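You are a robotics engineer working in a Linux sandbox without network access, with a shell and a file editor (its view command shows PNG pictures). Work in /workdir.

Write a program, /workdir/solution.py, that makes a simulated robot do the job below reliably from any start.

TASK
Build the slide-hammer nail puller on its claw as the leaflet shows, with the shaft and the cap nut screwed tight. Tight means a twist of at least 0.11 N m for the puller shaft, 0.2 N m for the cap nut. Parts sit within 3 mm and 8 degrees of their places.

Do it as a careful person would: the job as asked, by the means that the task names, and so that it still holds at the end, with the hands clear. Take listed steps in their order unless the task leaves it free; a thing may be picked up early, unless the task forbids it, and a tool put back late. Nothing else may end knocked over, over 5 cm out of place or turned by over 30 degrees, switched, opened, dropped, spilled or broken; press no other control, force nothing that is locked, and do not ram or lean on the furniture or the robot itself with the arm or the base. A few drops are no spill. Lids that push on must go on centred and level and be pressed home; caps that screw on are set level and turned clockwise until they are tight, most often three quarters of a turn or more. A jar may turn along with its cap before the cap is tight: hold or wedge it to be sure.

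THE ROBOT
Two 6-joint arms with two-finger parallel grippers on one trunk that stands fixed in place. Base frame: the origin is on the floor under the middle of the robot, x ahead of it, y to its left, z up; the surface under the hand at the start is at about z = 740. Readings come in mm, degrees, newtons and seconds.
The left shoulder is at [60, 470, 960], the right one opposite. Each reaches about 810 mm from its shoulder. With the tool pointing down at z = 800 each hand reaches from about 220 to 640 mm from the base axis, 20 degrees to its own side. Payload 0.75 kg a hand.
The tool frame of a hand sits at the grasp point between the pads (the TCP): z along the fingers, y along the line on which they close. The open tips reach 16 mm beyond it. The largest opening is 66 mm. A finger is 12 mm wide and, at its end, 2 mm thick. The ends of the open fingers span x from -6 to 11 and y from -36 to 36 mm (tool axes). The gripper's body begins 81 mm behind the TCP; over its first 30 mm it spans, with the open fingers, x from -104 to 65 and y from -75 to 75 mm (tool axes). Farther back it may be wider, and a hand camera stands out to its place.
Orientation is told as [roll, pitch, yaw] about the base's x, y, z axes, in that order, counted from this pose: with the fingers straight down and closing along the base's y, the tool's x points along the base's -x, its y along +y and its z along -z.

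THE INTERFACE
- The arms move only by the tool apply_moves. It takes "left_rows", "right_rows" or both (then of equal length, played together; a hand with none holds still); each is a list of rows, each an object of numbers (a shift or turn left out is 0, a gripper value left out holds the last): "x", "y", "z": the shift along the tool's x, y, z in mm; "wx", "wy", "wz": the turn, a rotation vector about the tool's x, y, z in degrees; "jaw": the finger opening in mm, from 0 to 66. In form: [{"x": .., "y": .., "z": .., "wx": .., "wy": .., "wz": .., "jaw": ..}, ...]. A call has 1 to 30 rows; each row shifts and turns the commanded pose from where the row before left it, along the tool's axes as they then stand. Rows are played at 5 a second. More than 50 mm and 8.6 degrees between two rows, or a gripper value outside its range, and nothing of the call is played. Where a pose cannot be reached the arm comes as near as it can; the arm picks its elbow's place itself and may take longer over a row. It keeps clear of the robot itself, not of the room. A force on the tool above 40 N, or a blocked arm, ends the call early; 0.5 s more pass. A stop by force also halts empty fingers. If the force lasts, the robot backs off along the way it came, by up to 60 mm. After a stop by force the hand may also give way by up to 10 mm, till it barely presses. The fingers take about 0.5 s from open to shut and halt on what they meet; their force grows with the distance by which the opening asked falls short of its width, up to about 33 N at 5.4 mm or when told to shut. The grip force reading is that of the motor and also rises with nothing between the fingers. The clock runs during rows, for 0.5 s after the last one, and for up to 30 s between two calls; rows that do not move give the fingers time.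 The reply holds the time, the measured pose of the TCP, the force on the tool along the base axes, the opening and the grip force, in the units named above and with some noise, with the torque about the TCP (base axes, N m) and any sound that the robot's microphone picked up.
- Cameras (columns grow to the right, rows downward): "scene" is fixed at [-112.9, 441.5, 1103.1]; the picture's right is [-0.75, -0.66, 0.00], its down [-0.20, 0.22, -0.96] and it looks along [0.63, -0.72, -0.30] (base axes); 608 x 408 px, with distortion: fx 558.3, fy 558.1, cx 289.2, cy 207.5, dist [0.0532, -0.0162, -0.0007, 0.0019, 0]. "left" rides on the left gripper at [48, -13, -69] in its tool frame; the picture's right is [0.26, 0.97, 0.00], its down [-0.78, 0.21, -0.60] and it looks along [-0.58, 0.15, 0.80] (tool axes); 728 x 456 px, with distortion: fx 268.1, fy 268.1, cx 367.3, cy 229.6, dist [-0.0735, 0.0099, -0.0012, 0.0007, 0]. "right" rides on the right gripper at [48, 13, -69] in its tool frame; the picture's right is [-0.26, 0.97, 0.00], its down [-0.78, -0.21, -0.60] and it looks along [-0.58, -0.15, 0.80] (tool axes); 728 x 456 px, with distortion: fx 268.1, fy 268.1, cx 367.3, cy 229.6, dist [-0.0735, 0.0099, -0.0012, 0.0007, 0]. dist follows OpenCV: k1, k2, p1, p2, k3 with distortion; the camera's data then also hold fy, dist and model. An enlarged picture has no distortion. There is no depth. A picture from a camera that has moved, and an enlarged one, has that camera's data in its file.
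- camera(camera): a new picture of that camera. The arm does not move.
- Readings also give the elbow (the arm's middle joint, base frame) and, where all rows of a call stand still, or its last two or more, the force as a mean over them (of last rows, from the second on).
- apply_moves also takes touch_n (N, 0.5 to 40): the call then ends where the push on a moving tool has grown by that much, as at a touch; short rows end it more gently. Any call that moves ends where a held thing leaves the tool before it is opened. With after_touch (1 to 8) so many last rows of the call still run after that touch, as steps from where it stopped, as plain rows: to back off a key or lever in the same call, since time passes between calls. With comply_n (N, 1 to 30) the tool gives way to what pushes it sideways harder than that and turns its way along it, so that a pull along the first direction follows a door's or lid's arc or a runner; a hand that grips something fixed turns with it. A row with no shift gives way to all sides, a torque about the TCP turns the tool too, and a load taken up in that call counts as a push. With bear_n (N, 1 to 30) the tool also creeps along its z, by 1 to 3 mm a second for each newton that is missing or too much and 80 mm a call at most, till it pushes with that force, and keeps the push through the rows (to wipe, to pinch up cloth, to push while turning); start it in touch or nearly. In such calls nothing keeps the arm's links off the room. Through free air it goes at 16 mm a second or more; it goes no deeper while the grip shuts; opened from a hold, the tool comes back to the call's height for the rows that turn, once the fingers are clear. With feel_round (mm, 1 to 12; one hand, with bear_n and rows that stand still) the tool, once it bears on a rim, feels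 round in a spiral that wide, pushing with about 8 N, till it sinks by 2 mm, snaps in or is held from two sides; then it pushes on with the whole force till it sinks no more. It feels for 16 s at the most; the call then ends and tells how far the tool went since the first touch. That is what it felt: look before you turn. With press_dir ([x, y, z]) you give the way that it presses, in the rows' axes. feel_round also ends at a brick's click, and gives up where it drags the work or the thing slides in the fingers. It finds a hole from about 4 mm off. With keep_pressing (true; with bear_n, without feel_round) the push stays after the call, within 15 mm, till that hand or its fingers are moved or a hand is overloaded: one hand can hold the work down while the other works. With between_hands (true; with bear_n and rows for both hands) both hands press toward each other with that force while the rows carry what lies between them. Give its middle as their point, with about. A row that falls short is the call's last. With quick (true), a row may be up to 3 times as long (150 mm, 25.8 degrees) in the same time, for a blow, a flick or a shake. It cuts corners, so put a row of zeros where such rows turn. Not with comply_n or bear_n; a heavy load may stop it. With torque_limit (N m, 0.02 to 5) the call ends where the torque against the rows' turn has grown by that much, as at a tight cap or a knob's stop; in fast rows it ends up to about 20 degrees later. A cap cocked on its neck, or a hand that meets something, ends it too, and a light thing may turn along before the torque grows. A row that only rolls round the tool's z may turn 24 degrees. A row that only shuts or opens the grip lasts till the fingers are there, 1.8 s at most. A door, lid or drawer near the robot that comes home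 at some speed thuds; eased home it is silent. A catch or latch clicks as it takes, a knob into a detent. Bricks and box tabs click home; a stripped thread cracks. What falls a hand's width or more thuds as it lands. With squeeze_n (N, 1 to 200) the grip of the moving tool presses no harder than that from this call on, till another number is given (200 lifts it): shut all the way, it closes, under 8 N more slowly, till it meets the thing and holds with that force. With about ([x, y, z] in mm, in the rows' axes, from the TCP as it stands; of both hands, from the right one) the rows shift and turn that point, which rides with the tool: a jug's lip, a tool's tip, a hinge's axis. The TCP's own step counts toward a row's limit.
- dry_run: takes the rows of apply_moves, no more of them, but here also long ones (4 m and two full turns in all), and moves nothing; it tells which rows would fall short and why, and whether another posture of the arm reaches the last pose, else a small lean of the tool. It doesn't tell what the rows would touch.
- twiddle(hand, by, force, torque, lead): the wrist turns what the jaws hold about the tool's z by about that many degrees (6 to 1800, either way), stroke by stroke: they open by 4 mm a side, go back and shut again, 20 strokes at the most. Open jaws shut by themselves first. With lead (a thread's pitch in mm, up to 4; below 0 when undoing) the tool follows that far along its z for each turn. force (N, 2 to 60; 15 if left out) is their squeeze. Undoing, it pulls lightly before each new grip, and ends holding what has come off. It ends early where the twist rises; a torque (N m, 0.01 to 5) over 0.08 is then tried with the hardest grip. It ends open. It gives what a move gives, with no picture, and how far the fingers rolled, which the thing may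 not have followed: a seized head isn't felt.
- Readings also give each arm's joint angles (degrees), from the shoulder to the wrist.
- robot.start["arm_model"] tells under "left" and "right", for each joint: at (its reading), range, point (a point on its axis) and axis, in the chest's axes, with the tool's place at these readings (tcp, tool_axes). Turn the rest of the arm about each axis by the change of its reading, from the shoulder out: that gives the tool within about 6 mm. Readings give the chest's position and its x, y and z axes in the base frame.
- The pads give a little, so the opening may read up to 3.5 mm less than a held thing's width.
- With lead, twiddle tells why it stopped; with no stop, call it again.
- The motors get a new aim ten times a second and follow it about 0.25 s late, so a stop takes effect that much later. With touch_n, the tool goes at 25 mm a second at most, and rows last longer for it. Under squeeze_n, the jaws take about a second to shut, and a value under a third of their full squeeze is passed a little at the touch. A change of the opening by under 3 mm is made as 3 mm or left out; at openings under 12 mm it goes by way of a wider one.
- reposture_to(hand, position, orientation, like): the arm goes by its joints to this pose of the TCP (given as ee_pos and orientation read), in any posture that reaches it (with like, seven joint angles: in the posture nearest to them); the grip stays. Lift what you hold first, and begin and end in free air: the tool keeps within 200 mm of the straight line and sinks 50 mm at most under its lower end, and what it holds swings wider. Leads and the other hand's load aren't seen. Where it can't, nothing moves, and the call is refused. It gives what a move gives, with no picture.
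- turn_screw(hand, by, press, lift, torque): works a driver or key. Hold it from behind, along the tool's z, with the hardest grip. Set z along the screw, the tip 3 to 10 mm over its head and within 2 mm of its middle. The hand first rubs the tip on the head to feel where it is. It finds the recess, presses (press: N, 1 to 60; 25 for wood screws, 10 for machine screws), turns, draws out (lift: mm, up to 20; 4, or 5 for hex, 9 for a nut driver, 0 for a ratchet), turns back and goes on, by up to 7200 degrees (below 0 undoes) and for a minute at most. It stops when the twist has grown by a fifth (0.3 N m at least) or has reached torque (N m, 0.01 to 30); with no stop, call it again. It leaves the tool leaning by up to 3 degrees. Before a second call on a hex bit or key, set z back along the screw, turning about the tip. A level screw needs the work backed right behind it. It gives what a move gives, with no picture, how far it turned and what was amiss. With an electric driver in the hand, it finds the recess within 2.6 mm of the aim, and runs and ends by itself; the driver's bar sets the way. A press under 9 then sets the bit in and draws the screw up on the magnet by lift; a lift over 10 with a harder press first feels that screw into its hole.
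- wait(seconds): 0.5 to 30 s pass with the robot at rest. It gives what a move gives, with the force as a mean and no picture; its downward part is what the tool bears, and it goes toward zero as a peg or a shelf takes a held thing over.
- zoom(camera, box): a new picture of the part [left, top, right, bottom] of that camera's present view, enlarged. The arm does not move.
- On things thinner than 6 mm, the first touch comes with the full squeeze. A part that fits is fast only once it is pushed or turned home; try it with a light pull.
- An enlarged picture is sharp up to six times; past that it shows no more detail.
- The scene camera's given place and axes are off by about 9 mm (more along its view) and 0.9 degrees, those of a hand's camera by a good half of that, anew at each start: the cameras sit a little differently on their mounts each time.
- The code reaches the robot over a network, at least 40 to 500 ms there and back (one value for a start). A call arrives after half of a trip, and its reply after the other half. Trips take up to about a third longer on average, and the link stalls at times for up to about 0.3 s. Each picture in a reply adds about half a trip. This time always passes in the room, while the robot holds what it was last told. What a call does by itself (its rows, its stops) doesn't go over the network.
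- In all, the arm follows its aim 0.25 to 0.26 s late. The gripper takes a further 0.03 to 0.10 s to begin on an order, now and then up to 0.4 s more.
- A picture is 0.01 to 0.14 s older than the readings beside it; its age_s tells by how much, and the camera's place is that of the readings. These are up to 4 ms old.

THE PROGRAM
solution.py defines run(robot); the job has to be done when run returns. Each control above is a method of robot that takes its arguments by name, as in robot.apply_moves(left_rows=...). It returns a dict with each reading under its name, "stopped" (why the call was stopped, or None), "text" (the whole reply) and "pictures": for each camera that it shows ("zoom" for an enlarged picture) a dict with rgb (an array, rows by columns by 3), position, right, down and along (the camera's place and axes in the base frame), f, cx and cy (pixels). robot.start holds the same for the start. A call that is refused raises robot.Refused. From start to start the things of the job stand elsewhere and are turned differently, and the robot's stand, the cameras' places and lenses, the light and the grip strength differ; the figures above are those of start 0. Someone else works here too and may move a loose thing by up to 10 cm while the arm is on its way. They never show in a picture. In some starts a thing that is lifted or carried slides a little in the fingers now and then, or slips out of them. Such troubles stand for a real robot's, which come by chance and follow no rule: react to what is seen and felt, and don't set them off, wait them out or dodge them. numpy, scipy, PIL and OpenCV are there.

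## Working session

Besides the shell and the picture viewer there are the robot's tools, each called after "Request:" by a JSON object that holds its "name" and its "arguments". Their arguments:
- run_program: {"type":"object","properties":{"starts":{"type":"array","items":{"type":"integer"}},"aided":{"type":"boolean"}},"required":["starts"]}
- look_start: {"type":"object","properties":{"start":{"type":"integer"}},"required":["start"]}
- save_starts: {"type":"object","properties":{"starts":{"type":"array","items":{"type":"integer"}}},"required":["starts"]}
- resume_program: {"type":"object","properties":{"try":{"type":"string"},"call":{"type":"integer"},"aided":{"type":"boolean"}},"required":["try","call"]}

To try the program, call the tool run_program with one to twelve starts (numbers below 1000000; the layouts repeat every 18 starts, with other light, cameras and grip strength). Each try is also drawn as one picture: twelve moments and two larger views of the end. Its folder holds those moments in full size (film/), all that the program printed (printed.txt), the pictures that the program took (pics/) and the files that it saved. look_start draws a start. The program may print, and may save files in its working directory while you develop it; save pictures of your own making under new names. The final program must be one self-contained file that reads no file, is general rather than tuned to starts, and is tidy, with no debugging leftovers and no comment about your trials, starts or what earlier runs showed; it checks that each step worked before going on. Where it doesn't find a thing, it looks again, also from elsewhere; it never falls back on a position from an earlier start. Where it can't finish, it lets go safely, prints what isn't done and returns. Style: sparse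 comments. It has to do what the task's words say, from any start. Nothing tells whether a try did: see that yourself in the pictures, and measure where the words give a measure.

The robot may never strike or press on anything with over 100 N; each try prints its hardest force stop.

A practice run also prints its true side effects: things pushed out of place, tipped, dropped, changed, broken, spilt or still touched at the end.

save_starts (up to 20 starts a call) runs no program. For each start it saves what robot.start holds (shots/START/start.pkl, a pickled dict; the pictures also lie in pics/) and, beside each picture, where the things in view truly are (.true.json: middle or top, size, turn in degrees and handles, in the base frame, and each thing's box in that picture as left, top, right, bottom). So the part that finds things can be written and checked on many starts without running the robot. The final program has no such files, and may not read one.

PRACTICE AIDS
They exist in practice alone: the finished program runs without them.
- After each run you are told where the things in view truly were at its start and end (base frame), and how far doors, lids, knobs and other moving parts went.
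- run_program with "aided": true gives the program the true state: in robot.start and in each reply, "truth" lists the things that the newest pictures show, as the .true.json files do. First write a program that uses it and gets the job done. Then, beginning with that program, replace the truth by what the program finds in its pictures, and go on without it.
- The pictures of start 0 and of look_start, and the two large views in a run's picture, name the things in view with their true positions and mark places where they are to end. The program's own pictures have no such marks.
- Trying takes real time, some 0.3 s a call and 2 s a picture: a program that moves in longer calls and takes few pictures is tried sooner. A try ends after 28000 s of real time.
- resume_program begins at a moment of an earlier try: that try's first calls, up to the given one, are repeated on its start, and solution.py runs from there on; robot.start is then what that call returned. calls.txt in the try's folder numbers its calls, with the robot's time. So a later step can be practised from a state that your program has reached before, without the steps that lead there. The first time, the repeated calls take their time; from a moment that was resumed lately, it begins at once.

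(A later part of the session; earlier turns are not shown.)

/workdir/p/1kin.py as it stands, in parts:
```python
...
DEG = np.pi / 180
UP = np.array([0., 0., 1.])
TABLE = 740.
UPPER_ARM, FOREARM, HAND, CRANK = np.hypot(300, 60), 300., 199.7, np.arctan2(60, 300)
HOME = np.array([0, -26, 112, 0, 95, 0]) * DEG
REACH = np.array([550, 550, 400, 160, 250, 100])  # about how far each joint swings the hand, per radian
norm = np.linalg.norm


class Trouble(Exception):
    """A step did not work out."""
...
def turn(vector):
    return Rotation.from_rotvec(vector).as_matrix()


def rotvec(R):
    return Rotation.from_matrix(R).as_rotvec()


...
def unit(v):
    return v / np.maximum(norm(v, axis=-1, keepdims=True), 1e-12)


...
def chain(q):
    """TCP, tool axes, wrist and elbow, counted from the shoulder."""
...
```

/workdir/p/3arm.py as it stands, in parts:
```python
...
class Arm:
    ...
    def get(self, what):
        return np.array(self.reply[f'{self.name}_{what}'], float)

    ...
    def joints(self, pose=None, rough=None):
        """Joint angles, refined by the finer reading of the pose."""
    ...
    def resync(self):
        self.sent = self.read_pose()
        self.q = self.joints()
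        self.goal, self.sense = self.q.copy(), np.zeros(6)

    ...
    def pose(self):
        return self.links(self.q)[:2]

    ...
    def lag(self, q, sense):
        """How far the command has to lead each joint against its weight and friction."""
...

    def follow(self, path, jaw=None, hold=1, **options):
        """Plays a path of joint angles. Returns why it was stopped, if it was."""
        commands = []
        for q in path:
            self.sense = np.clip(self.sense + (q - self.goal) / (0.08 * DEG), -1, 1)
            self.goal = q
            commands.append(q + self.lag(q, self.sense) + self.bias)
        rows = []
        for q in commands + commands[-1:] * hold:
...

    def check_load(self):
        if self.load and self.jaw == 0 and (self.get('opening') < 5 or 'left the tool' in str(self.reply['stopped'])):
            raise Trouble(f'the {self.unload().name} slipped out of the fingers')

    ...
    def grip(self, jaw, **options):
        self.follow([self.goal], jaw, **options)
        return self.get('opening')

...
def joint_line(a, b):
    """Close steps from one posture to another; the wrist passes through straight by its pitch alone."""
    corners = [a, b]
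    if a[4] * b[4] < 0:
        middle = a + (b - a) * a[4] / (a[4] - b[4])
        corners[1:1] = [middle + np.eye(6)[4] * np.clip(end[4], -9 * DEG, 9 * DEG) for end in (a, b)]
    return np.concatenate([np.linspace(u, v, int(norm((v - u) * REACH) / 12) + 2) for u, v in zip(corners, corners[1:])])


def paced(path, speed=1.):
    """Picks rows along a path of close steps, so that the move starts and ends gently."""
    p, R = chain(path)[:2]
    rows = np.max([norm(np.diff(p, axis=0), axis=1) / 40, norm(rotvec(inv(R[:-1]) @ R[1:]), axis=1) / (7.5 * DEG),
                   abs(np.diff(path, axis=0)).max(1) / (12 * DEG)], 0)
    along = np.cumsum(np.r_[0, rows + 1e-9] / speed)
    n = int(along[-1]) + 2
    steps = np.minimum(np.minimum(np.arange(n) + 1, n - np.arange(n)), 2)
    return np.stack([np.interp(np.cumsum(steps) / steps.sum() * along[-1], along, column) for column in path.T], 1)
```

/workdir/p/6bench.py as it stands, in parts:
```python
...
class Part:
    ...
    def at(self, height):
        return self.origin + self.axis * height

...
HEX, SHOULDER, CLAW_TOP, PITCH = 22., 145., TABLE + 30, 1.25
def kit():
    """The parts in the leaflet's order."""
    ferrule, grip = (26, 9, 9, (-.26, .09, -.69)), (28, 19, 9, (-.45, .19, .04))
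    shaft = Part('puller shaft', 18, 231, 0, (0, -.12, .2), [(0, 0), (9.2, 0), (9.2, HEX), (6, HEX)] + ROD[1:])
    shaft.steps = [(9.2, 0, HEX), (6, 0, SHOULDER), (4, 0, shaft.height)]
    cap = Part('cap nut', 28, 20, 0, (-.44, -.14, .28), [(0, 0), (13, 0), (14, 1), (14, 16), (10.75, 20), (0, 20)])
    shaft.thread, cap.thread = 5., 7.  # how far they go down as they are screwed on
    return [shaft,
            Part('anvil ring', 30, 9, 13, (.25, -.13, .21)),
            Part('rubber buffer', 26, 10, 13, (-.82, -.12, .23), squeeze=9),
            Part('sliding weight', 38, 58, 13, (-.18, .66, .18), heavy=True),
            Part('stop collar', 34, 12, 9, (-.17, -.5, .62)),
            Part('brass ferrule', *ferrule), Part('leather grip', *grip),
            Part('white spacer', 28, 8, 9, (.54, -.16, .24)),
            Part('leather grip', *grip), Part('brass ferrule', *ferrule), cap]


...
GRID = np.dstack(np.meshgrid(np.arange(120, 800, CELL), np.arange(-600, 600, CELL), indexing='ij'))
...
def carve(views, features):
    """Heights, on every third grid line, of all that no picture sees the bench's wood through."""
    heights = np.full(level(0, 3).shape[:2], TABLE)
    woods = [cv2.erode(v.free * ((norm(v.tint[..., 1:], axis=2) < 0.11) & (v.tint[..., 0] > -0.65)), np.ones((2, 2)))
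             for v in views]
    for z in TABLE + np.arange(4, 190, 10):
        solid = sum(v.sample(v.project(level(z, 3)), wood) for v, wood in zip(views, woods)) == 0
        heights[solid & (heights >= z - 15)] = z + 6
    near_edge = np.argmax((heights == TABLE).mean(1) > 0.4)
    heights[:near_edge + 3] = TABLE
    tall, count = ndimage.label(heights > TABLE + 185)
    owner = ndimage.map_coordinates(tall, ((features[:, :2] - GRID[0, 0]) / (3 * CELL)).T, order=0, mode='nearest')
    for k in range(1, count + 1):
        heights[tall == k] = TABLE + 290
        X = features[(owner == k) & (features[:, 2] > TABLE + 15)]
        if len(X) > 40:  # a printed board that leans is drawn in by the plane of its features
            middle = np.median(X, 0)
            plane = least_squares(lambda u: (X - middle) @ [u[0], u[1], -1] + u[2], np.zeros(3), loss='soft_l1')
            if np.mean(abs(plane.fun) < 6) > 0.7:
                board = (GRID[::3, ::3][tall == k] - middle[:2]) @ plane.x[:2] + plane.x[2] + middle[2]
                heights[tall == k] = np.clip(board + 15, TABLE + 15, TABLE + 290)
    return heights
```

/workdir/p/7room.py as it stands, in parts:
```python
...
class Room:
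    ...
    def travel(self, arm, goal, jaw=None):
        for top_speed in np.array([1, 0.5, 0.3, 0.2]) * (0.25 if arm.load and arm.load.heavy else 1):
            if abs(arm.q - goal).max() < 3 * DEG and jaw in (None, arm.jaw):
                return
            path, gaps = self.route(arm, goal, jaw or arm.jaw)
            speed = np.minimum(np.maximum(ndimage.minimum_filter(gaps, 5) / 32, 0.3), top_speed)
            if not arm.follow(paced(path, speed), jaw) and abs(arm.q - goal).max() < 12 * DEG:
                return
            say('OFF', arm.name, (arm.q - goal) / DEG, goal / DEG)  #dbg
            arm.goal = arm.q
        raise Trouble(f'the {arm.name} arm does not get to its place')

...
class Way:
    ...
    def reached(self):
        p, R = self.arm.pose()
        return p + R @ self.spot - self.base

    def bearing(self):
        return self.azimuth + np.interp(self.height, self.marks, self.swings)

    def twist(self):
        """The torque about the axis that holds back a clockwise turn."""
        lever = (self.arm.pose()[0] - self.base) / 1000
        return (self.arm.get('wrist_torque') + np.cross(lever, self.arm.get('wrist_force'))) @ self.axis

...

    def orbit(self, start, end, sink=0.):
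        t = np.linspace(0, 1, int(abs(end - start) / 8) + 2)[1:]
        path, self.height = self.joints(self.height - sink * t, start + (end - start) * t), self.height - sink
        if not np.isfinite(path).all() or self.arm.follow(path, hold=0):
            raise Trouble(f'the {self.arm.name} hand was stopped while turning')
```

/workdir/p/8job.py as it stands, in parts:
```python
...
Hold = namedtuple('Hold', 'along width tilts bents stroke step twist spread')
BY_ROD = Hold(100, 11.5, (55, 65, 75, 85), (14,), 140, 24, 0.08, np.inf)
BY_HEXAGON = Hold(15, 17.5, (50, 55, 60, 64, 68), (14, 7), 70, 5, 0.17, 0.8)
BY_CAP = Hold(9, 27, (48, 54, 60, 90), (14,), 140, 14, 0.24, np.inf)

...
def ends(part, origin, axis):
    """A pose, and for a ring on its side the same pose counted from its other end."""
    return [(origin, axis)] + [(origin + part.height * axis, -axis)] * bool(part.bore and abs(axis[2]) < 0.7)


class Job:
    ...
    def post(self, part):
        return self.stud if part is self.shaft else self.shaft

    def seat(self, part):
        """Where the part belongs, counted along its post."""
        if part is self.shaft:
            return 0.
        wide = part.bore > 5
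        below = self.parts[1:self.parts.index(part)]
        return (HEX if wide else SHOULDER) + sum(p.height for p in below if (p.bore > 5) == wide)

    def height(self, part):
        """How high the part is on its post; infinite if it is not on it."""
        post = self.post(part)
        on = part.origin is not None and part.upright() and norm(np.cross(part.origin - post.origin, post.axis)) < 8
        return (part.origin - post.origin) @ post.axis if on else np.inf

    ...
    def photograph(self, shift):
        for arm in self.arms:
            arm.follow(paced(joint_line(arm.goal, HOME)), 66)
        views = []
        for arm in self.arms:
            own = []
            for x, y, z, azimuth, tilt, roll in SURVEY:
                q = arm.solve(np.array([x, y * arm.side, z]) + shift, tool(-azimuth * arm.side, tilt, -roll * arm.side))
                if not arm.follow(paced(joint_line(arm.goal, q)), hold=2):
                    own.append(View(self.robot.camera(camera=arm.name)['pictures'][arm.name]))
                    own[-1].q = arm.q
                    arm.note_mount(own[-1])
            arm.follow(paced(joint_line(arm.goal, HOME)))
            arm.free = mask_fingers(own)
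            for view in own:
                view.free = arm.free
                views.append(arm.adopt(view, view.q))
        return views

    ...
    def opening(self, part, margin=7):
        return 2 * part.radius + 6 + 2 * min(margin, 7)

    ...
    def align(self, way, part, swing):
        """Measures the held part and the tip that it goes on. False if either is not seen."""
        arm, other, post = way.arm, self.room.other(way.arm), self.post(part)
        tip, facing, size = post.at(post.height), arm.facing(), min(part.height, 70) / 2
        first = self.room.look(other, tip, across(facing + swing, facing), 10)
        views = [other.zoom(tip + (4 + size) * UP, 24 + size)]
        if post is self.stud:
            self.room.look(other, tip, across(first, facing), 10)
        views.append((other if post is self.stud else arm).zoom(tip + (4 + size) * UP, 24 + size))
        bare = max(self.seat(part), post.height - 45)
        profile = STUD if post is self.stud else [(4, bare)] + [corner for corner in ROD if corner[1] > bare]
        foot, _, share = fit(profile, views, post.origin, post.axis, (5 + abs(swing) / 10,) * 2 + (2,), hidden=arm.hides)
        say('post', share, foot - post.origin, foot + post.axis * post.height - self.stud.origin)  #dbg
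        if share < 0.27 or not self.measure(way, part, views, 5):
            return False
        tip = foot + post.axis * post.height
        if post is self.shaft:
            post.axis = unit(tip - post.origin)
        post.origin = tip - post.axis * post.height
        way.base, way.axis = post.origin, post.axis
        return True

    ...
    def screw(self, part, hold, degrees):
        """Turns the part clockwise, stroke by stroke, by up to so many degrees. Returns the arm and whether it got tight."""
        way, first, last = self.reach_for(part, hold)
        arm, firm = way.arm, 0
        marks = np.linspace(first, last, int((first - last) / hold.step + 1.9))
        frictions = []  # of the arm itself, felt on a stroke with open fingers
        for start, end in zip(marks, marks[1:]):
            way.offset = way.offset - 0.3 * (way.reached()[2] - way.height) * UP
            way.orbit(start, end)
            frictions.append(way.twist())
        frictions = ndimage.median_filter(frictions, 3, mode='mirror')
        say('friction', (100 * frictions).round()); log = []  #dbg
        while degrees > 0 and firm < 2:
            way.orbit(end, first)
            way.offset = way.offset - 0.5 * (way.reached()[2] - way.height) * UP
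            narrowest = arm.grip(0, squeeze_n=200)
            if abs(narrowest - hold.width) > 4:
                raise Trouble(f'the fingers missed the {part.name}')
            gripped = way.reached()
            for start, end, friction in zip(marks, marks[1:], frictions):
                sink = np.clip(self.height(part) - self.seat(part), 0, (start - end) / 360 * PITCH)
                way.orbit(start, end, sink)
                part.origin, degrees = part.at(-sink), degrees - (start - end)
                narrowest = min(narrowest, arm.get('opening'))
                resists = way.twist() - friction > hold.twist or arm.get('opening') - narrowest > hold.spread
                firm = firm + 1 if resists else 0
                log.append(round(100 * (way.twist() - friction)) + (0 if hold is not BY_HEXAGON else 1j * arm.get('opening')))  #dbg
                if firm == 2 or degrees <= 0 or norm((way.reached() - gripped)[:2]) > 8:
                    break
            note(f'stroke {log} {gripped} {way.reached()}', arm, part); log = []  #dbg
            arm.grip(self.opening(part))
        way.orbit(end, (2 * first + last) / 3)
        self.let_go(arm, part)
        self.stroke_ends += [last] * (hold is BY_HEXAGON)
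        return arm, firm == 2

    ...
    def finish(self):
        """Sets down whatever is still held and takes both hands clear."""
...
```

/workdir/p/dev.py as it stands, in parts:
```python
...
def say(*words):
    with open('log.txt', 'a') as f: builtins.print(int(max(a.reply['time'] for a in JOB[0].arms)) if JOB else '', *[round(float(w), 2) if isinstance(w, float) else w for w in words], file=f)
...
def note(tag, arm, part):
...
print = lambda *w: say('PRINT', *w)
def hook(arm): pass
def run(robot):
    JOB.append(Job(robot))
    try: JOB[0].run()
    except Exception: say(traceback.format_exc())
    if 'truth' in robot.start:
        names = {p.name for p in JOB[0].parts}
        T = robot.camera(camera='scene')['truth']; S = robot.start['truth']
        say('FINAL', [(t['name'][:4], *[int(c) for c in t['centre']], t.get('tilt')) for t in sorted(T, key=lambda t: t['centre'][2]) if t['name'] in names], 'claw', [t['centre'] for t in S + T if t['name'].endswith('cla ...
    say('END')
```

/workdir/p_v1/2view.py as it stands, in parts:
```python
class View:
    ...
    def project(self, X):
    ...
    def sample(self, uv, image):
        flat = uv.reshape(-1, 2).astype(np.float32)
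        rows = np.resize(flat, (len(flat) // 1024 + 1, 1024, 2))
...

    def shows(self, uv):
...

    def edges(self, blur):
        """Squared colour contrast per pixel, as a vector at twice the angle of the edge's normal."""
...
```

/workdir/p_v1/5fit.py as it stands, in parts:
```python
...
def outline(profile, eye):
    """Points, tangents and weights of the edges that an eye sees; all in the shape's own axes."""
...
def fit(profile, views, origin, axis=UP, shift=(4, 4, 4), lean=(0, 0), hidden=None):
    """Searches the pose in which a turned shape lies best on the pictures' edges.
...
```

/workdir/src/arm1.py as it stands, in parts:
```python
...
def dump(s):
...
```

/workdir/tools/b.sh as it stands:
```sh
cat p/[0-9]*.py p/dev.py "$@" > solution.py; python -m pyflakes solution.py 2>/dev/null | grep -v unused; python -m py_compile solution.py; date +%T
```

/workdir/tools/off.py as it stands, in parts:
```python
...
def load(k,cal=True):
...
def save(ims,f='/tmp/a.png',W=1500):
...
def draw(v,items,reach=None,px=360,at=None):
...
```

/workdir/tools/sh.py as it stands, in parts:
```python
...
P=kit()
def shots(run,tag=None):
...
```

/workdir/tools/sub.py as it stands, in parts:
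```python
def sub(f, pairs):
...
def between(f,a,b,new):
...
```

```bash
cd /workdir; for k in 18 24 30; do awk '/picked cap/{p=1} p{print} /started cap/{exit}' runs/019_start$k/log.txt | sed 's/  */ /g; s/\.0\([],]\)/\1/g' | cut -c1-170 | awk 'NR<3||!/ way (24[4-9]|25)/' | head -$((k==18?30:24)) | ( [ $k = 18 ] && cat || grep -v ' way' ); done; python - <<'E'
import pickle,glob
for k in (18,24,26,30,33):
    out=[]
    for f in sorted(glob.glob(f'runs/019_start{k}/shot*.pkl')):
        d=pickle.load(open(f,'rb'))
        if d['tag']=='align' and d['part']:
            import numpy as np
            T=min(d['truth'],key=lambda t:np.linalg.norm(t['centre']-d['fit'][0]))
            out.append((d['part'],T['tilt'],round(float(np.degrees(np.arccos(d['fit'][1][2]))))))
    print(k,out)
E
```

```text
1368 picked cap nut right F [2.8 4.4 0. ] T [-0.02, -0.05, 0] o 26.9 [('cap nut', [343, -16, 750], 81, 0, [740, 760])]
1370 way 47.1 [-5.6 2.3 -4.5] [-7.6 3.4 -0.8] [ 0.1 1.6 -3.9] 26.9
1370 mount cap nut right 32.0 [ 0. 0. 15.] 1 36.3
1378 way 241.0 [1.3 0.2 2.7] [-1.1 3. 2.1] [ 0. -1. -0.3] 26.9
1382 post 0.56 [-0.1 0. 0.1] [ 0.2 1.8 230.8]
1385 align 48 cap nut share 0.66 moved [-0.1 2.9 -0.1] lean [ 4.6 -6.4 -0.4]
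1386 way 263.0 [-3.9 3.3 -1.5] [-1.9 2.9 0.8] [-0.3 0. -2.7] 26.9
1390 way 241.0 [-0.7 -0.8 -3. ] [-0.9 3.5 1.5] [-1.5 -1.5 -0.7] 26.9
1392 post 0.46 [-1.4 -0.4 -0.9] [ -1.3 1.4 229.9]
1395 align 49 cap nut share 0.66 moved [-0.5 -0.8 -0. ] lean [ 1.7 0.7 -0. ]
1396 way 237.5 [ 2. 1.3 -2.7] [-0.5 4. 3. ] [2.5 3.6 1. ] 26.9
1397 way 234.0 [0.5 0.8 1. ] [-1.7 3.2 3.8] [2.5 1.5 0.2] 26.9
1398 way 231.0 [-0.1 0.2 3.2] [-2. 2.7 3.5] [ 0.5 -0.3 1.6] 26.9
1400 way 228.0 [0.9 0.1 3.6] [-2. 2.6 3.5] [0.7 0.4 1.7] 26.9
1401 way 225.0 [0.8 1.3 4.7] [-2.4 2.6 3.5] [2.4 1.6 4.3] 26.9
1401 threaded [ -0.4 2.7 229.7] cap nut right F [2.4 1.6 4.3] T [0.1, 0.2, 0.03] o 26.9 [('cap nut', [449, -148, 1010], 145, 9, [998, 1023])]
1413 started cap nut right F [-2.8 -5.1 -2.1] T [0.11, -0.01, 0.05] o 26.6 [('cap nut', [448, -148, 1010], 91, 8, [998, 1022])]
1209 picked cap nut right F [-1.4 -1. 5.4] T [-0.08, 0.12, -0.05] o 26.9 [('cap nut', [343, 60, 750], -139, 0, [740, 760])]
1211 mount cap nut right 32.0 [ 0. 0. 15.] 1 36.3
1223 post 0.46 [-0.8 0.4 -2.2] [ -0.9 0.4 227.5]
1226 align 41 cap nut share 0.58 moved [ 1.4 2.1 -1.3] lean [ 5.9 -3.8 -0.4]
1233 threaded [ 0.5 1. 230.8] cap nut right F [-1. -1.3 4.8] T [-0.04, 0.04, 0.04] o 26.9 [('cap nut', [450, -100, 1009], -170, 7, [996, 1021])]
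1233 ROUTE left 14.05 [ 14.1 167.2] 1 3
1245 started cap nut right F [-3.8 -5.7 1.3] T [0.02, 0.05, 0.09] o 26.9 [('cap nut', [450, -99, 1009], 145, 7, [996, 1021])]
1018 picked cap nut right F [-1.7 -1.3 2.2] T [-0.06, 0.02, -0.02] o 26.7 [('cap nut', [507, -295, 750], 126, 0, [740, 760])]
1020 mount cap nut right 40.0 [ 0. 0. 15.] 1 36.2
1028 post 0.53 [ 0.2 0.3 -2.3] [ -0.8 2. 227.7]
1031 align 39 cap nut share 0.49 moved [0.8 1.1 0.4] lean [ 0. 0.3 -0. ]
1036 post 0.45 [ 0.3 -0.3 -1.3] [ -0.5 1.7 226.5]
1039 align 40 cap nut share 0.47 moved [ 0.1 0.2 -1.5] lean [ 1.2 -0. -0. ]
1044 threaded [ 0.3 2.8 231.4] cap nut right F [0.6 0.3 6. ] T [0.17, 0.4, 0.04] o 27.0 [('cap nut', [451, -99, 1008], -9, 0, [998, 1018])]
1051 post 0.51 [ 0. -0.2 1.3] [ -0.5 1.5 227.8]
1054 align 41 cap nut share 0.49 moved [-0.1 -0.3 0. ] lean [ 0.9 0.5 -0. ]
18 [(1, 1, 1), (1, 2, 1), (2, 1, 2), (2, 1, 1), (3, 180, 0), (3, 180, 1), (4, 0, 1), (4, 0, 0), (4, 1, 1), (5, 1, 1), (5, 2, 1), (6, 1, 1), (7, 1, 1), (7, 1, 1), (8, 1, 1), (9, 1, 1), (10, 1, 7), (10, 9, 3)]
24 [(1, 0, 1), (2, 1, 3), (2, 2, 2), (3, 1, 2), (4, 0, 1), (5, 1, 2), (5, 1, 1), (5, 1, 1), (6, 1, 1), (7, 0, 1), (7, 1, 1), (8, 1, 0), (9, 1, 1), (10, 0, 7)]
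26 [(1, 1, 0), (1, 1, 1), (2, 2, 1), (3, 2, 2), (4, 1, 0), (5, 1, 1), (6, 1, 0), (7, 1, 1), (8, 1, 1), (9, 1, 1), (10, 1, 2)]
30 [(1, 0, 0), (2, 2, 2), (3, 1, 1), (4, 1, 1), (4, 2, 1), (5, 0, 1), (5, 2, 2), (5, 1, 1), (6, 1, 0), (7, 1, 1), (8, 1, 0), (9, 1, 1), (10, 1, 1), (10, 1, 1), (10, 3, 1)]
33 [(1, 0, 1), (2, 0, 2), (3, 1, 2), (3, 0, 1), (4, 1, 1), (4, 1, 1), (5, 1, 1), (5, 1, 1), (6, 1, 0), (6, 3, 4), (7, 0, 0), (8, 1, 1), (9, 0, 1), (10, 1, 2), (10, 1, 1)]
```

```bash
cd /workdir; grep -v ' way ' runs/019_start18/log.txt | sed 's/  */ /g; s/\.0\([],]\)/\1/g' | awk '$1>640 && $1<960' | grep -v 'OFF\|spots\|post\|seated' | cut -c1-150; cat > /tmp/v.py <<'E'
exec(open('/workdir/tools/sh.py').read())
ims=[]
for run in ('019_start18','019_start24','019_start33'):
    for d in shots(run,'align'):
        if d['part']==10:
            for v in d['views']: ims.append(draw(v,[(d['P'].profile,d['fit'][0],d['fit'][1])],reach=28,px=370,at=d['fit'][0]+10*UP))
            break
for run in ('019_start18','019_start24'):
    for d in shots(run,'confirm'):
        if d['part']==10:
            for v in d['views']: ims.append(draw(v,[(d['P'].profile,d['fit'][0],d['fit'][1])],reach=24,px=370,at=d['fit'][0]+10*UP))
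            break
save(ims)
E
python /tmp/v.py
```

```text
646 align 9 anvil ring share 0.58 moved [ 1.2 1.8 -0.6] lean [-0.5 0.7 -0. ]
654 align 10 anvil ring share 0.59 moved [-0.2 0.1 0.1] lean [-0.1 0. 0. ]
691 down [0. 0.9 0.6] anvil ring right F [-0.9 0.8 4. ] T [0.05, 0.07, 0.05] o 28.8 [('anvil rin', [450, -151, 797], -120, 1, [792, 801])]
696 sighted anvil ring 0.54 0.16 0.89
707 confirm 12 rubber buffer share 0.72 moved [0. 0.1 0.3] lean [-0. 0. -0.]
717 picked rubber buffer right F [1.3 1.1 3. ] T [0.03, 0.04, 0.03] o 23.4 [('rubber bu', [454, 6, 745], 175, 1, [740, 751])]
718 mount rubber buffer right 0.0 [ 0. 0. 11. 11. 26.] 1 28.7
733 align 13 rubber buffer share 0.77 moved [ 2.4 0.3 -0.1] lean [-0.2 0.8 -0. ]
741 align 14 rubber buffer share 0.78 moved [-0.8 0.5 0.3] lean [ 0.1 -0.5 0. ]
777 down [-0.4 -0. 0.5] rubber buffer right F [-2.7 -4.1 4.6] T [0.02, 0.02, 0.05] o 24.6 [('rubber bu', [449, -151, 806], 135, 1, [801, 811])]
782 sighted rubber buffer 0.55 0.14 0.84
792 confirm 16 sliding weight share 0.67 moved [-0.1 0.1 -0.4] lean [-0. -0. -0.]
802 picked sliding weight right F [ 6.6 -0.1 0.4] T [-0.08, 0.08, 0.11] o 36.5 [('sliding w', [589, -274, 769], -4, 0, [740, 798])]
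805 mount sliding weight right 0.0 [ 0. 0. 11. 11. 26.] 1 28.8
808 right arm stopped in row 9 (right hand): the held thing left the tool; the commanded pose is now the measured one [ 586.8 -277.8 832.4]
808 PRINT Trying again: the sliding weight slipped out of the fingers.
823 search 17 sliding weight share 0 moved None lean [0. 0. 0.]
837 resting [0.14, 0.12, 0.15, 0.1, 0.13, 0.16, 0.34, 0.29, 0.37, 0.23, 0.15, 0.17, 0.14, 0.1]
846 resting 18 sliding weight share 0.37 moved None lean [ 16.5 54.9 -57.3]
857 search 19 sliding weight share 0 moved None lean [0. 0. 0.]
870 resting [0.15, 0.17, 0.14, 0.12, 0.17, 0.22, 0.65, 0.6, 0.65, 0.6, 0.18, 0.24, 0.16, 0.16]
878 resting 20 sliding weight share 0.65 moved None lean [ 16.7 54.8 -57.3]
887 confirm 21 sliding weight share 0.56 moved [ 0.4 -0.9 -0.4] lean [ 0.1 -0. 0. ]
898 picked sliding weight right F [-1.7 -1.7 5.2] T [0.12, -0.11, 0] o 37.8 [('sliding w', [595, -209, 759], -17, 90, [733, 785])]
900 mount sliding weight right 0.0 [ 0. 0. 11. 11. 26.] 1 32.5
930 align 22 sliding weight share 0.66 moved [ 3. 1.4 -1.5] lean [ 0.5 0.1 -0. ]
938 align 23 sliding weight share 0.65 moved [-0.1 -0.3 0.3] lean [-0.3 0.3 -0. ]
```

View /tmp/a.png

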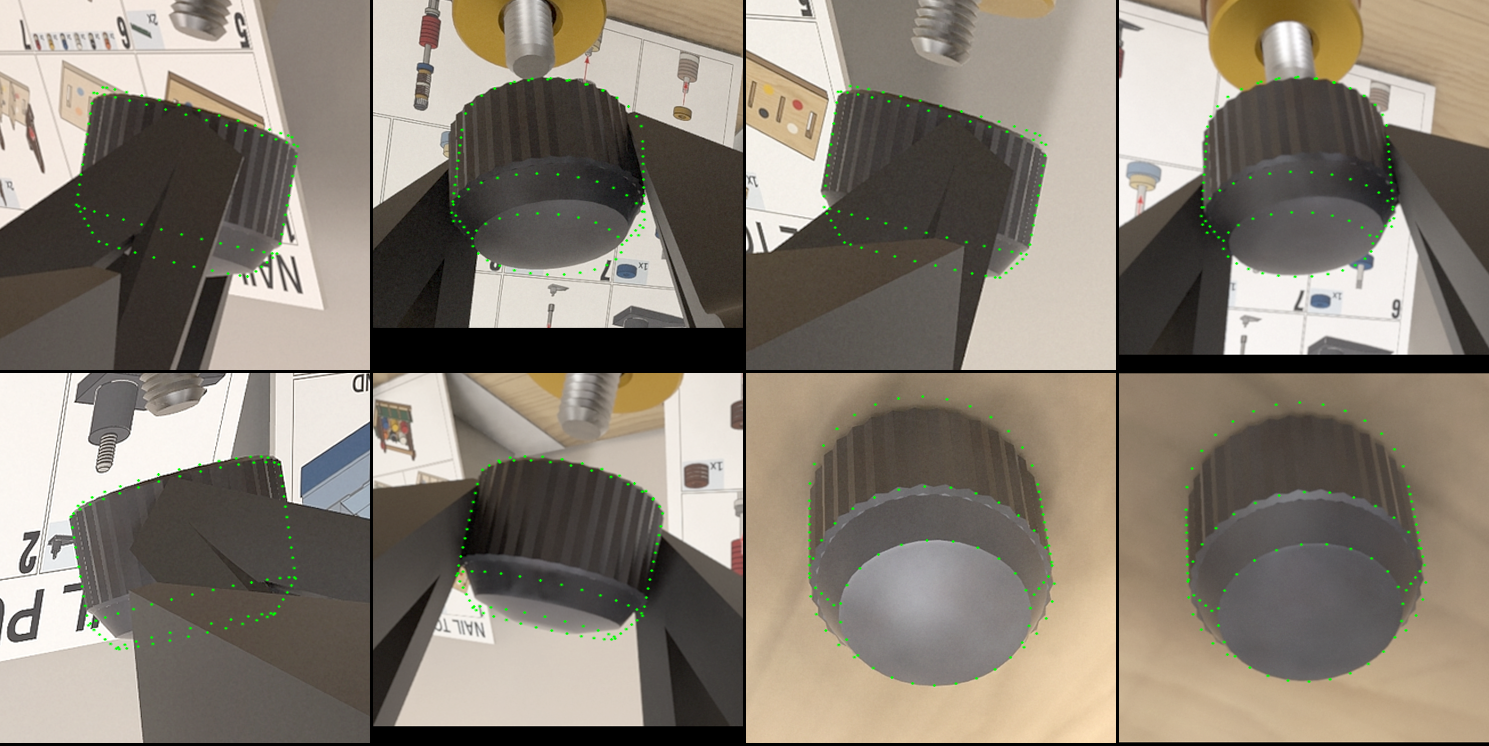

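```bash
cd /workdir; cat > /tmp/v.py <<'E'
exec(open('/workdir/tools/sh.py').read())
from scipy.optimize import minimize
S=[d for k in (18,24,26,30,33) for d in shots(f'019_start{k}') if d['part']==10 and d['tag'] in('align','confirm','seated') and d['T']['tilt']<=1]
print(len(S))
def prof(u):
    r0,z1,r,z2,rs,rt=u
    return [(0,0),(r0,0),(r,z1),(r,z2),(rs,z2+.05),(rt,20),(0,20)]
def score(profile,d,o):
    tot=w=0
    for v in d['views']:
        X,T,weight=outline(profile,v.p-o); uv=v.project(o+X); keep=v.shows(uv)&~d['hides'](v,o+X)
        X,T,weight,uv=X[keep],T[keep],weight[keep],uv[keep]
        t=unit(v.project(o+X+.05*T)-uv); z=v.sample(uv,v.edges(.3*v.focal[0]/norm(o-v.p)))
        c=np.sqrt(np.maximum(z[...,0]*(t[:,1]**2-t[:,0]**2)-z[...,1]*2*t.prod(1),0)); tot+=c/(c+18)@weight; w+=weight.sum()
    return tot/w
u=np.array([12.5,1.5,14,16,13.2,10.75])
for it in range(3):
    O=[fit(prof(u),d['views'],d['fit'][0]+(d['fit'][1]-UP)*10,UP,(2,2,2.5 if d['tag']!='confirm' else .6),(0,0),d['hides']) for d in S]
    print(u.round(2),np.mean([o[2] for o in O]).round(3))
    f=lambda u:-np.mean([score(prof(u),d,o[0]) for d,o in zip(S,O)])
    u=minimize(f,u,method='Nelder-Mead',options=dict(initial_simplex=np.r_[[u],u+.4*np.eye(6)],maxfev=250)).x
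print(u.round(2)); print([(d['tag'][0],round(float(o[0][2]+10-d['T']['centre'][2]),1)) for d,o in zip(S,O)])
ims=[]
for d,o in list(zip(S,O))[:7]:
    for v in d['views']: ims.append(draw(v,[(prof(u),o[0],UP)],reach=22,px=295,at=o[0]+10*UP))
save(ims[:10])
E
python /tmp/v.py
```

```text
20
[12.5  1.5 14.  16.  13.2 10.8] 0.491
[11.7  1.8 14.1 14.7 14.1 10.7] 0.599
[11.7  1.8 14.1 14.8 14.1 10.6] 0.599
[11.7  1.9 14.1 14.8 14.  10.5]
[('c', -0.4), ('a', -1.0), ('s', -1.5), ('s', -1.4), ('c', -1.1), ('a', -0.6), ('s', -1.2), ('c', -0.4), ('a', -0.9), ('s', -1.1), ('s', -1.1), ('s', -0.5), ('c', -0.6), ('a', -0.7), ('a', -1.2), ('s', -1.6), ('c', -1.3), ('a', -1.7), ('a', -0.3), ('s', -1.8)]
```

View /tmp/a.png

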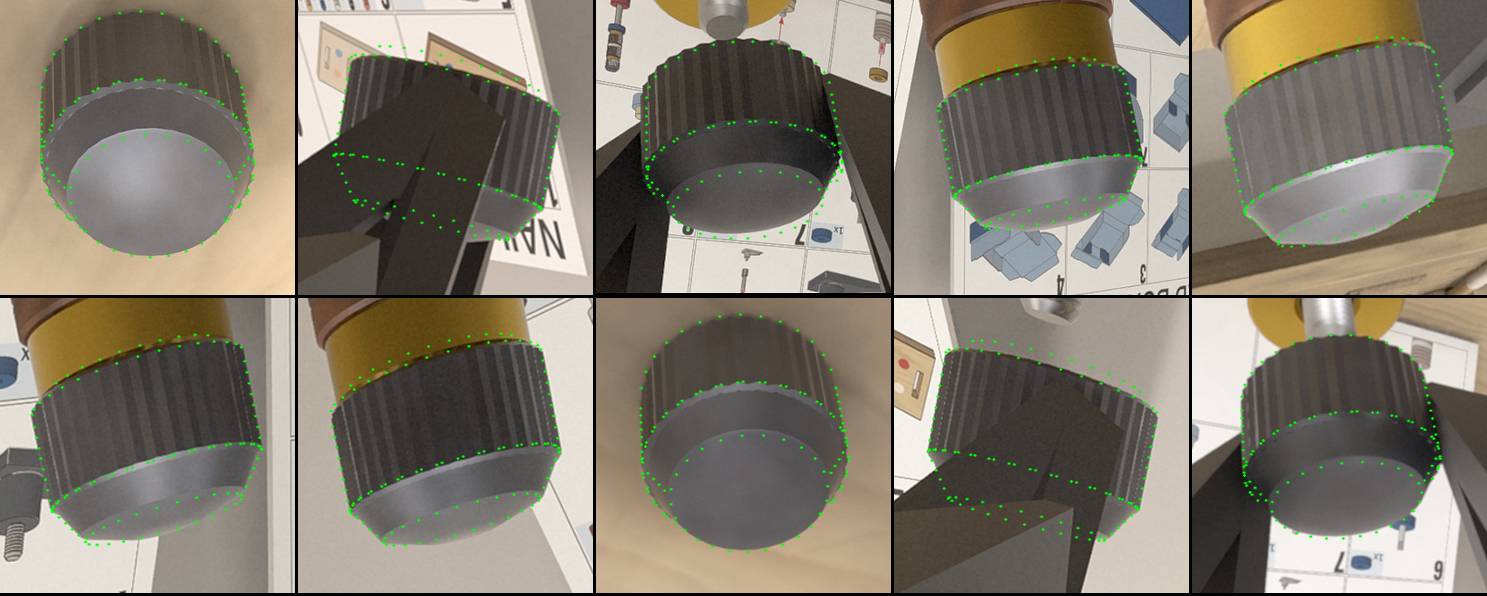

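```bash
cd /workdir; python - <<'E'
s=open('/tmp/v.py').read()
s=s.replace("""    r0,z1,r,z2,rs,rt=u
    return [(0,0),(r0,0),(r,z1),(r,z2),(rs,z2+.05),(rt,20),(0,20)]""","""    r,z2,rt,zt=u
    return [(0,0),(r,0),(r,z2),(rt,zt),(0,20)]""").replace("u=np.array([12.5,1.5,14,16,13.2,10.75])","u=np.array([14,13,10.6,18.])").replace("np.eye(6)","np.eye(4)").replace("else .6","else 1.5")
s+="""
print('lean',[round(float(np.arccos(fit(prof(u),d['views'],o[0],UP,(7,7,17),(12,12),d['hides'])[1][2])/DEG),1) for d,o in zip(S,O) if d['tag']=='align'])
"""
open('/tmp/v.py','w').write(s)
E
python /tmp/v.py
```

```text
20
[14.  13.  10.6 18. ] 0.664
[14.  13.  10.8 18. ] 0.666
[14.  13.  10.8 18. ] 0.664
[14.  13.  10.8 18. ]
[('c', 1.5), ('a', 0.6), ('s', 0.3), ('s', 0.3), ('c', 0.4), ('a', 1.2), ('s', 0.5), ('c', 1.3), ('a', 1.0), ('s', 0.7), ('s', 0.7), ('s', 1.2), ('c', 0.8), ('a', 1.0), ('a', 0.6), ('s', -0.0), ('c', 0.2), ('a', -0.1), ('a', 1.1), ('s', -0.1)]
lean [1.1, 0.1, 1.5, 0.4, 0.2, 2.1, 0.7]
```

View /tmp/a.png

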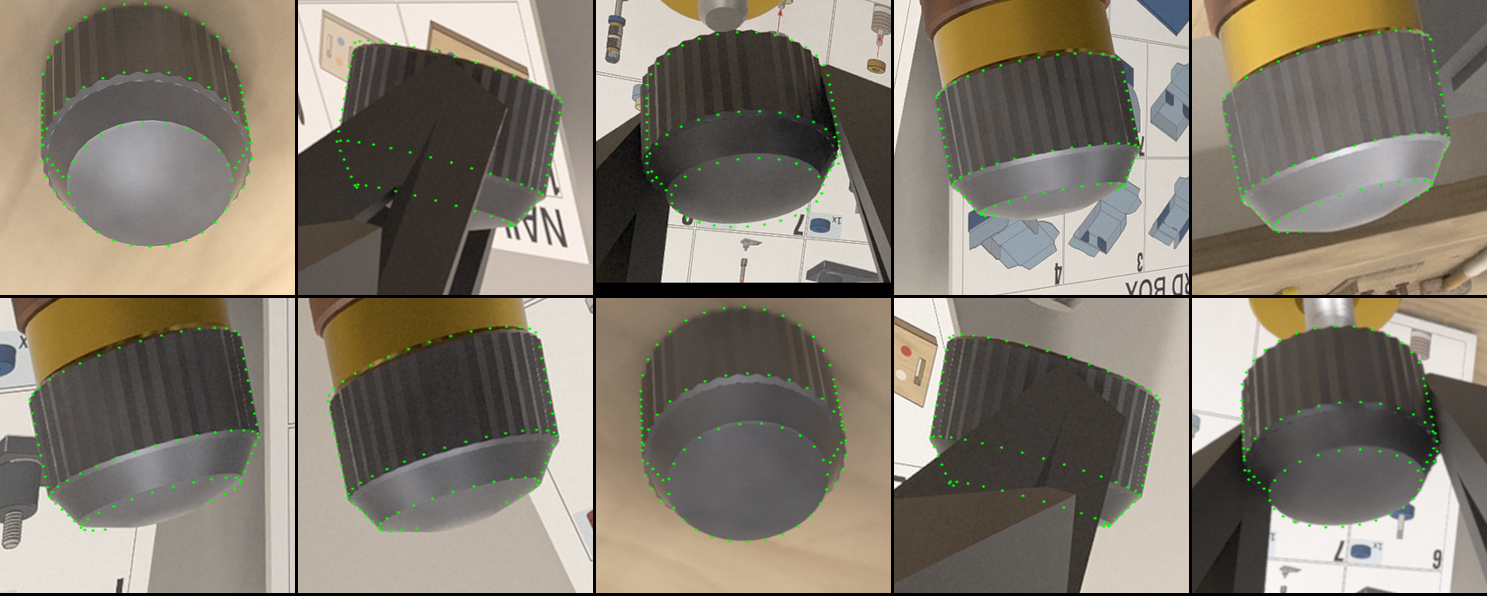

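```bash
cd /workdir; python - <<'E'
exec(open('tools/sub.py').read())
sub('p/6bench.py',[("[(0, 0), (13, 0), (14, 1), (14, 16), (10.75, 20), (0, 20)]","[(0, 0), (14, 0), (14, 13), (10.8, 18), (0, 20)]"),
("""    heights[:near_edge + 3] = TABLE
""","""    heights[:near_edge + 3] = TABLE
    heights[GRID[::3, 0, 0] < TRUNK_FRONT] = TRUNK_TOP
""")])
sub('p/1kin.py',[("TABLE = 740.\n","TABLE, TRUNK_FRONT, TRUNK_TOP = 740., 170., 835.\n"),
("norm = np.linalg.norm\n","FLIP = 12 * DEG  # the wrist's bend on either side of a flip\nnorm = np.linalg.norm\n")])
sub('p/3arm.py',[("np.clip(end[4], -9 * DEG, 9 * DEG)","np.sign(end[4]) * FLIP")])
between('p/3arm.py','    def follow(self','    def check_load','''    def command(self, q):
        """Makes q the goal, and gives the pose to ask for so that the arm gets there."""
        self.sense = np.clip(self.sense + (q - self.goal) / (0.08 * DEG), -1, 1)
        self.goal = q
        p, R = chain(q + self.lag(q, self.sense) + self.bias)[:2]
        return p + self.shoulder, R

    def follow(self, path, jaw=None, hold=1, **options):
        """Plays a path of joint angles. Returns why it was stopped or fell short, if it did."""
        rows = []
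        for p, R in map(self.command, list(path) + [path[-1]] * hold):
            a, A = self.sent
            step = np.r_[(p - a) @ A, rotvec(A.T @ R) / DEG]
            parts = int(max(norm(step[:3]) / 49, norm(step[3:]) / 8.5)) + 1
            for k in range(parts):
                shift = step[:3] @ turn(step[3:] * DEG * k / parts)
                rows.append(dict(zip(('x', 'y', 'z', 'wx', 'wy', 'wz'), (np.r_[shift, step[3:]] / parts).tolist())))
            self.sent = p, R
        if jaw is not None:
            self.jaw = rows[0]['jaw'] = float(jaw)
        for i in range(0, len(rows), 30):
            amiss = self.heed(self.robot.apply_moves(**{self.name + '_rows': rows[i:i + 30]}, **options))
            if amiss:
                return amiss
        return None

    def heed(self, reply):
        """Takes in the reply to a move. A stop leaves the command at the reading, a short row where the arm got to."""
        self.reply = reply
        amiss = reply['stopped'] or next((key for key in reply if key.startswith(self.name + ' hand')), None)
        self.q = self.joints()
        if amiss:
            say(self.name, 'arm stopped', amiss[:110], self.pose()[0])  #dbg
            self.resync()
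            if not reply['stopped']:
                self.sent = self.command(self.q)
        hook(self)  #dbg
        self.check_load()
        return amiss

    def flip(self, q):
        """Bends the wrist over to its other side, which rows do not do reliably."""
        p, R = self.sent = self.command(q)
        angles = Rotation.from_matrix(R @ np.diag([-1., 1, -1])).as_euler('xyz', degrees=True)
        like = np.insert(q * self.sign / DEG, 2, 0)
        say('flip', self.name, q / DEG, self.pose()[0])  #dbg
        return self.heed(self.robot.reposture_to(hand=self.name, position=p.tolist(), orientation=angles.tolist(),
                                                 like=like.tolist()))

    def sweep(self, path, speed=1., jaw=None, hold=1):
        """Plays a path of close steps, gently at its ends. Returns why it did not get through, if it did not."""
        speed, bent = np.broadcast_to(speed, len(path)), abs(path[:, 4]) > 0.99 * FLIP
        bent[[0, -1]] = True
        for leg in np.split(np.arange(len(path)), np.flatnonzero(np.diff(path[:, 4] > 0)) + 1):
            first, last = leg[bent[leg]][[0, -1]]
            amiss = self.flip(path[first]) if first else None
            amiss = amiss or self.follow(paced(path[first:last + 1], speed[first:last + 1]), jaw, hold)
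            if amiss:
                return amiss
        return None

''')
sub('p/3arm.py',[("def paced(path, speed=1.):","def paced(path, speed):")])
sub('p/7room.py',[("""            if not arm.follow(paced(path, speed), jaw) and abs(arm.q - goal).max() < 12 * DEG:
                return
            say('OFF', arm.name, (arm.q - goal) / DEG, goal / DEG)  #dbg
            arm.goal = arm.q
""","""            if not arm.sweep(path, speed, jaw) and abs(arm.q - goal).max() < 12 * DEG:
                return
            say('OFF', arm.name, (arm.q - goal) / DEG, goal / DEG, [k for k in arm.reply if ' ' in k][2:-2])  #dbg
            arm.goal = arm.q
"""),
("""    def bearing(self):""","""    def miss(self):
        return self.reached() - self.height * self.axis

    def bearing(self):"""),
("""    def orbit(self, start, end, sink=0.):""","""    def rehearse(self, marks):
        \"\"\"Orbits with open fingers. Gives, at each mark, the offset that keeps the hand on its circle and the arm's friction.\"\"\"
        offsets, frictions = [], []
        for start, end in zip(marks, marks[1:]):
            self.orbit(start, end)
            offsets.append(self.offset - self.miss())
            frictions.append(self.twist())
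            self.offset = self.offset - 0.5 * self.miss()
        return ndimage.uniform_filter1d(offsets, 3, 0), ndimage.median_filter(frictions, 3, mode='mirror')

    def orbit(self, start, end, sink=0.):""")])
sub('p/8job.py',[("arm.follow(paced(joint_line(arm.goal, HOME)), 66)","arm.sweep(joint_line(arm.goal, HOME), jaw=66)"),
("arm.follow(paced(joint_line(arm.goal, q)), hold=2)","arm.sweep(joint_line(arm.goal, q), hold=2)"),
("arm.follow(paced(joint_line(arm.goal, HOME)))","arm.sweep(joint_line(arm.goal, HOME))"),
("BY_HEXAGON = Hold(15, 17.5, (50, 55, 60, 64, 68), (14, 7), 70, 5, 0.17, 0.8)","BY_HEXAGON = Hold(15, 17.5, (50, 55, 60, 64, 68), (14, 7), 70, 5, 0.22, 0.8)"),
("BY_CAP = Hold(9, 27, (48, 54, 60, 90), (14,), 140, 14, 0.24, np.inf)","BY_CAP = Hold(7, 27, (48, 54, 60, 90), (14,), 140, 14, 0.32, np.inf)\nSTRAIN = 0.16  # a twist that, lasting through part of three strokes, tells that the fingers slip on a tight part"),
("""        foot, _, share = fit(profile, views, post.origin, post.axis, (5 + abs(swing) / 10,) * 2 + (2,), hidden=arm.hides)""",
"""        span = 5 + abs(swing) / 10
        foot, _, share = fit(profile, views, np.r_[post.origin[:2], CLAW_TOP], post.axis, (span, span, 2), hidden=arm.hides)"""),
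])
between('p/8job.py',"        arm, firm = way.arm, 0","        way.orbit(end, (2 * first",'''        marks = np.linspace(first, last, int((first - last) / hold.step + 1.9))
        arm, centred, end, firm, strained = way.arm, way.offset - way.miss(), last, 0, 0
        offsets, frictions = way.rehearse(marks)
        say('friction', (100 * frictions).round())  #dbg
        while degrees > 0 and firm < 2 and strained < 3:
            way.offset = centred
            way.orbit(end, first)
            centred = centred - 0.6 * way.miss()
            narrowest = arm.grip(0, squeeze_n=200)
            if abs(narrowest - hold.width) > 4:
                raise Trouble(f'the fingers missed the {part.name}')
            gripped, twists = way.miss(), [0, 0]
            for start, end, way.offset, friction in zip(marks, marks[1:], offsets, frictions):
                sink = np.clip(self.height(part) - self.seat(part), 0, (start - end) / 360 * PITCH)
                way.orbit(start, end, sink)
                part.origin, degrees = part.at(-sink), degrees - (start - end)
                narrowest = min(narrowest, arm.get('opening'))
                twists.append(way.twist() - friction)
                firm = firm + 1 if twists[-1] > hold.twist or arm.get('opening') - narrowest > hold.spread else 0
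                if firm == 2 or degrees <= 0 or norm((way.miss() - gripped)[:2]) > 8:
                    break
            strained += np.convolve(twists, np.ones(3) / 3).max() > STRAIN
            note(f'stroke {[int(100 * t) for t in twists[2:]]} {gripped} {way.miss()}', arm, part)  #dbg
            arm.grip(self.opening(part))
''')
sub('p/8job.py',[("return arm, firm == 2","return arm, firm == 2 or strained == 3")])
s=open('p/dev.py').read()
s=s.replace("""def hook(arm): pass
def run(robot):
    JOB.append(Job(robot))
    try: JOB[0].run()
""","""def hook(arm): pass
CALLS = [0]
class Counted:
    def __init__(self, robot): self.inner, self.start, self.Refused = robot, robot.start, robot.Refused
    def __getattr__(self, name):
        def call(**kw):
            r = getattr(self.inner, name)(**kw); CALLS[0] += 1
            return r
        return call
class Saver(pickle.Pickler):
    def persistent_id(self, o): return 'robot' if isinstance(o, Counted) else o.__name__ if o in (Job, Arm, Room, Part, Way, View) else None
    def reducer_override(self, o): return NotImplemented
Saver.persistent_id = lambda self, o: 'robot' if isinstance(o, Counted) else o.__name__ if isinstance(o, type) and o in (Job, Arm, Room, Part, Way, View) else None
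def checkpoint(job, tag):
    import io, zlib, copyreg
    f = io.BytesIO(); field, job.room.field = job.room.field, None
    old = [(a.reply, a.lens.rgb) for a in job.arms]
    for a in job.arms: a.reply = {k: v for k, v in a.reply.items() if k not in ('pictures', 'truth', 'text')}; a.lens.rgb = None
    Saver(f, 4).dump(job); job.room.field = field
    for a, o in zip(job.arms, old): a.reply, a.lens.rgb = o
    open(f'state{CALLS[0]}.z', 'wb').write(zlib.compress(f.getvalue())); say('STATE', CALLS[0], tag)
def restore(robot, text):
    import io, zlib, base64
    u = pickle.Unpickler(io.BytesIO(zlib.decompress(base64.b64decode(text)))); u.persistent_load = lambda k: robot if k == 'robot' else globals()[k]
    return u.load()
_persist = Job.persist
def persist(self, step, part):
    if step != self.set_out: checkpoint(self, part.name)
    return _persist(self, step, part)
Job.persist = persist
STATE = None
def rest_of(job):
    for part in job.parts[len(job.built):]:
        job.persist(job.add_ring if part.bore else job.add_screwed, part)
        part.origin, part.axis = job.post(part).at(job.seat(part)), job.post(part).axis
        job.built.append(part)
    job.finish()
def after(job): pass
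def run(robot):
    robot = Counted(robot)
    JOB.append(restore(robot, STATE) if STATE else Job(robot))
    try: (rest_of if STATE else Job.run)(JOB[0]); after(JOB[0])
""").replace("""    def persistent_id(self, o): return 'robot' if isinstance(o, Counted) else o.__name__ if o in (Job, Arm, Room, Part, Way, View) else None
    def reducer_override(self, o): return NotImplemented
Saver.persistent_id = lambda self, o: 'robot'""","""    def persistent_id(self, o): return 'robot'""")
open('p/dev.py','w').write(s)
E
cat tools/mock.py tools/mk.sh; sh tools/b.sh
```

```text
exec(open('/workdir/tools/off.py').read())
class Mock:
    class Refused(Exception): pass
    def __init__(s,start): s.start=start; s.t=0
def follow(self,path,jaw=None,hold=1,**o):
    path=np.array(path); assert np.isfinite(path).all(); rb=self.robot
    rb.t+=0.2*(len(path)+hold)+0.8; self.goal=self.q=path[-1].copy()
    if jaw is not None:
        self.jaw=jaw; P=rb.part; rb.hexn=0
        self.reply[self.name+'_opening']=jaw or ((16.7 if self.pose()[0][2]<800 and P in [j.shaft] and P.upright() else 12) if P is j.shaft else 2*P.radius-1)
    elif self.jaw==0 and 16<self.reply[self.name+'_opening']<18: self.reply[self.name+'_opening']+=.3
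    self.reply['time']=rb.t
Arm.follow=follow; Arm.resync0=Arm.resync
def note(*a): pass
def hook(*a): pass
def shot(*a): pass
def say(*a):
    if a[0]=='ROUTE': print(' R',round(a[2]),a[3].round(),a[4:],end=';')
    if a[0] in ('mount','reach','TROUBLE'): print(' ',*[round(float(w),1) if isinstance(w,float) else w for w in a][:7],end=';')
def confirm(s,arm,part): print(' |',part.name[:5],arm.name[0],round(np.arccos(-arm.pose()[1][2,2])/DEG),end='')
Job.confirm=confirm; Arm.zoom=lambda *a:None; Job.check_seat=lambda s,a,p:None; Way.twist=lambda w:(0.5 if w.arm.jaw==0 and j.height(w.arm.robot.part)<j.seat(w.arm.robot.part)+.01 else 0)
m0=Job.pick
def pick(s,w,p): s.arms[0].robot.part=p; m0(s,w,p)
Job.pick=pick; fit0=fit; cal0=calibrate
for k in map(int,sys.argv[1:]):
    arms,views=load(k); rb=Mock(arms[0].robot.start); j=Job(rb); j.arms=arms; fit=fit0; calibrate=lambda *a:arms[0].X
    for a in arms: a.robot=rb; a.reply=dict(a.reply); a.goal=a.q=HOME.copy()
    t=time.time(); j.photograph=lambda s:views; j.survey(); print('\nSTART',k,'survey',round(time.time()-t),j.stud.origin); t=time.time()
    pickle.dump(j.room.heights,open(f'/tmp/h{k}.pkl','wb'))
    fit=lambda prof,v,o,a,*r,**kw:(o,a,.7); j.survey=lambda:0
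    j.run(); print('\n robot',round(rb.t),'cpu',round(time.time()-t))
(python tools/mock.py 0 1 3 5 7 > /tmp/m1 2>&1 & python tools/mock.py 9 11 13 15 16 > /tmp/m2 2>&1; wait); cat /tmp/m1 /tmp/m2 | sed -E 's/mount [a-z]+ [a-z]+ [a-z]+ ([0-9.]+) \[[-0-9. ]*\] -?1 [0-9.]+;/@\1/g; s/\[[-0. ]*\]//g; s/  */ /g; s/\.[0-9]?//g; s/reach [a-z]+ [a-z]+/re/g; s/ ([lr]) /\1/g' | tr -d '\n' | sed 's/START/\n/g' | cut -c1-700
09:34:40
```

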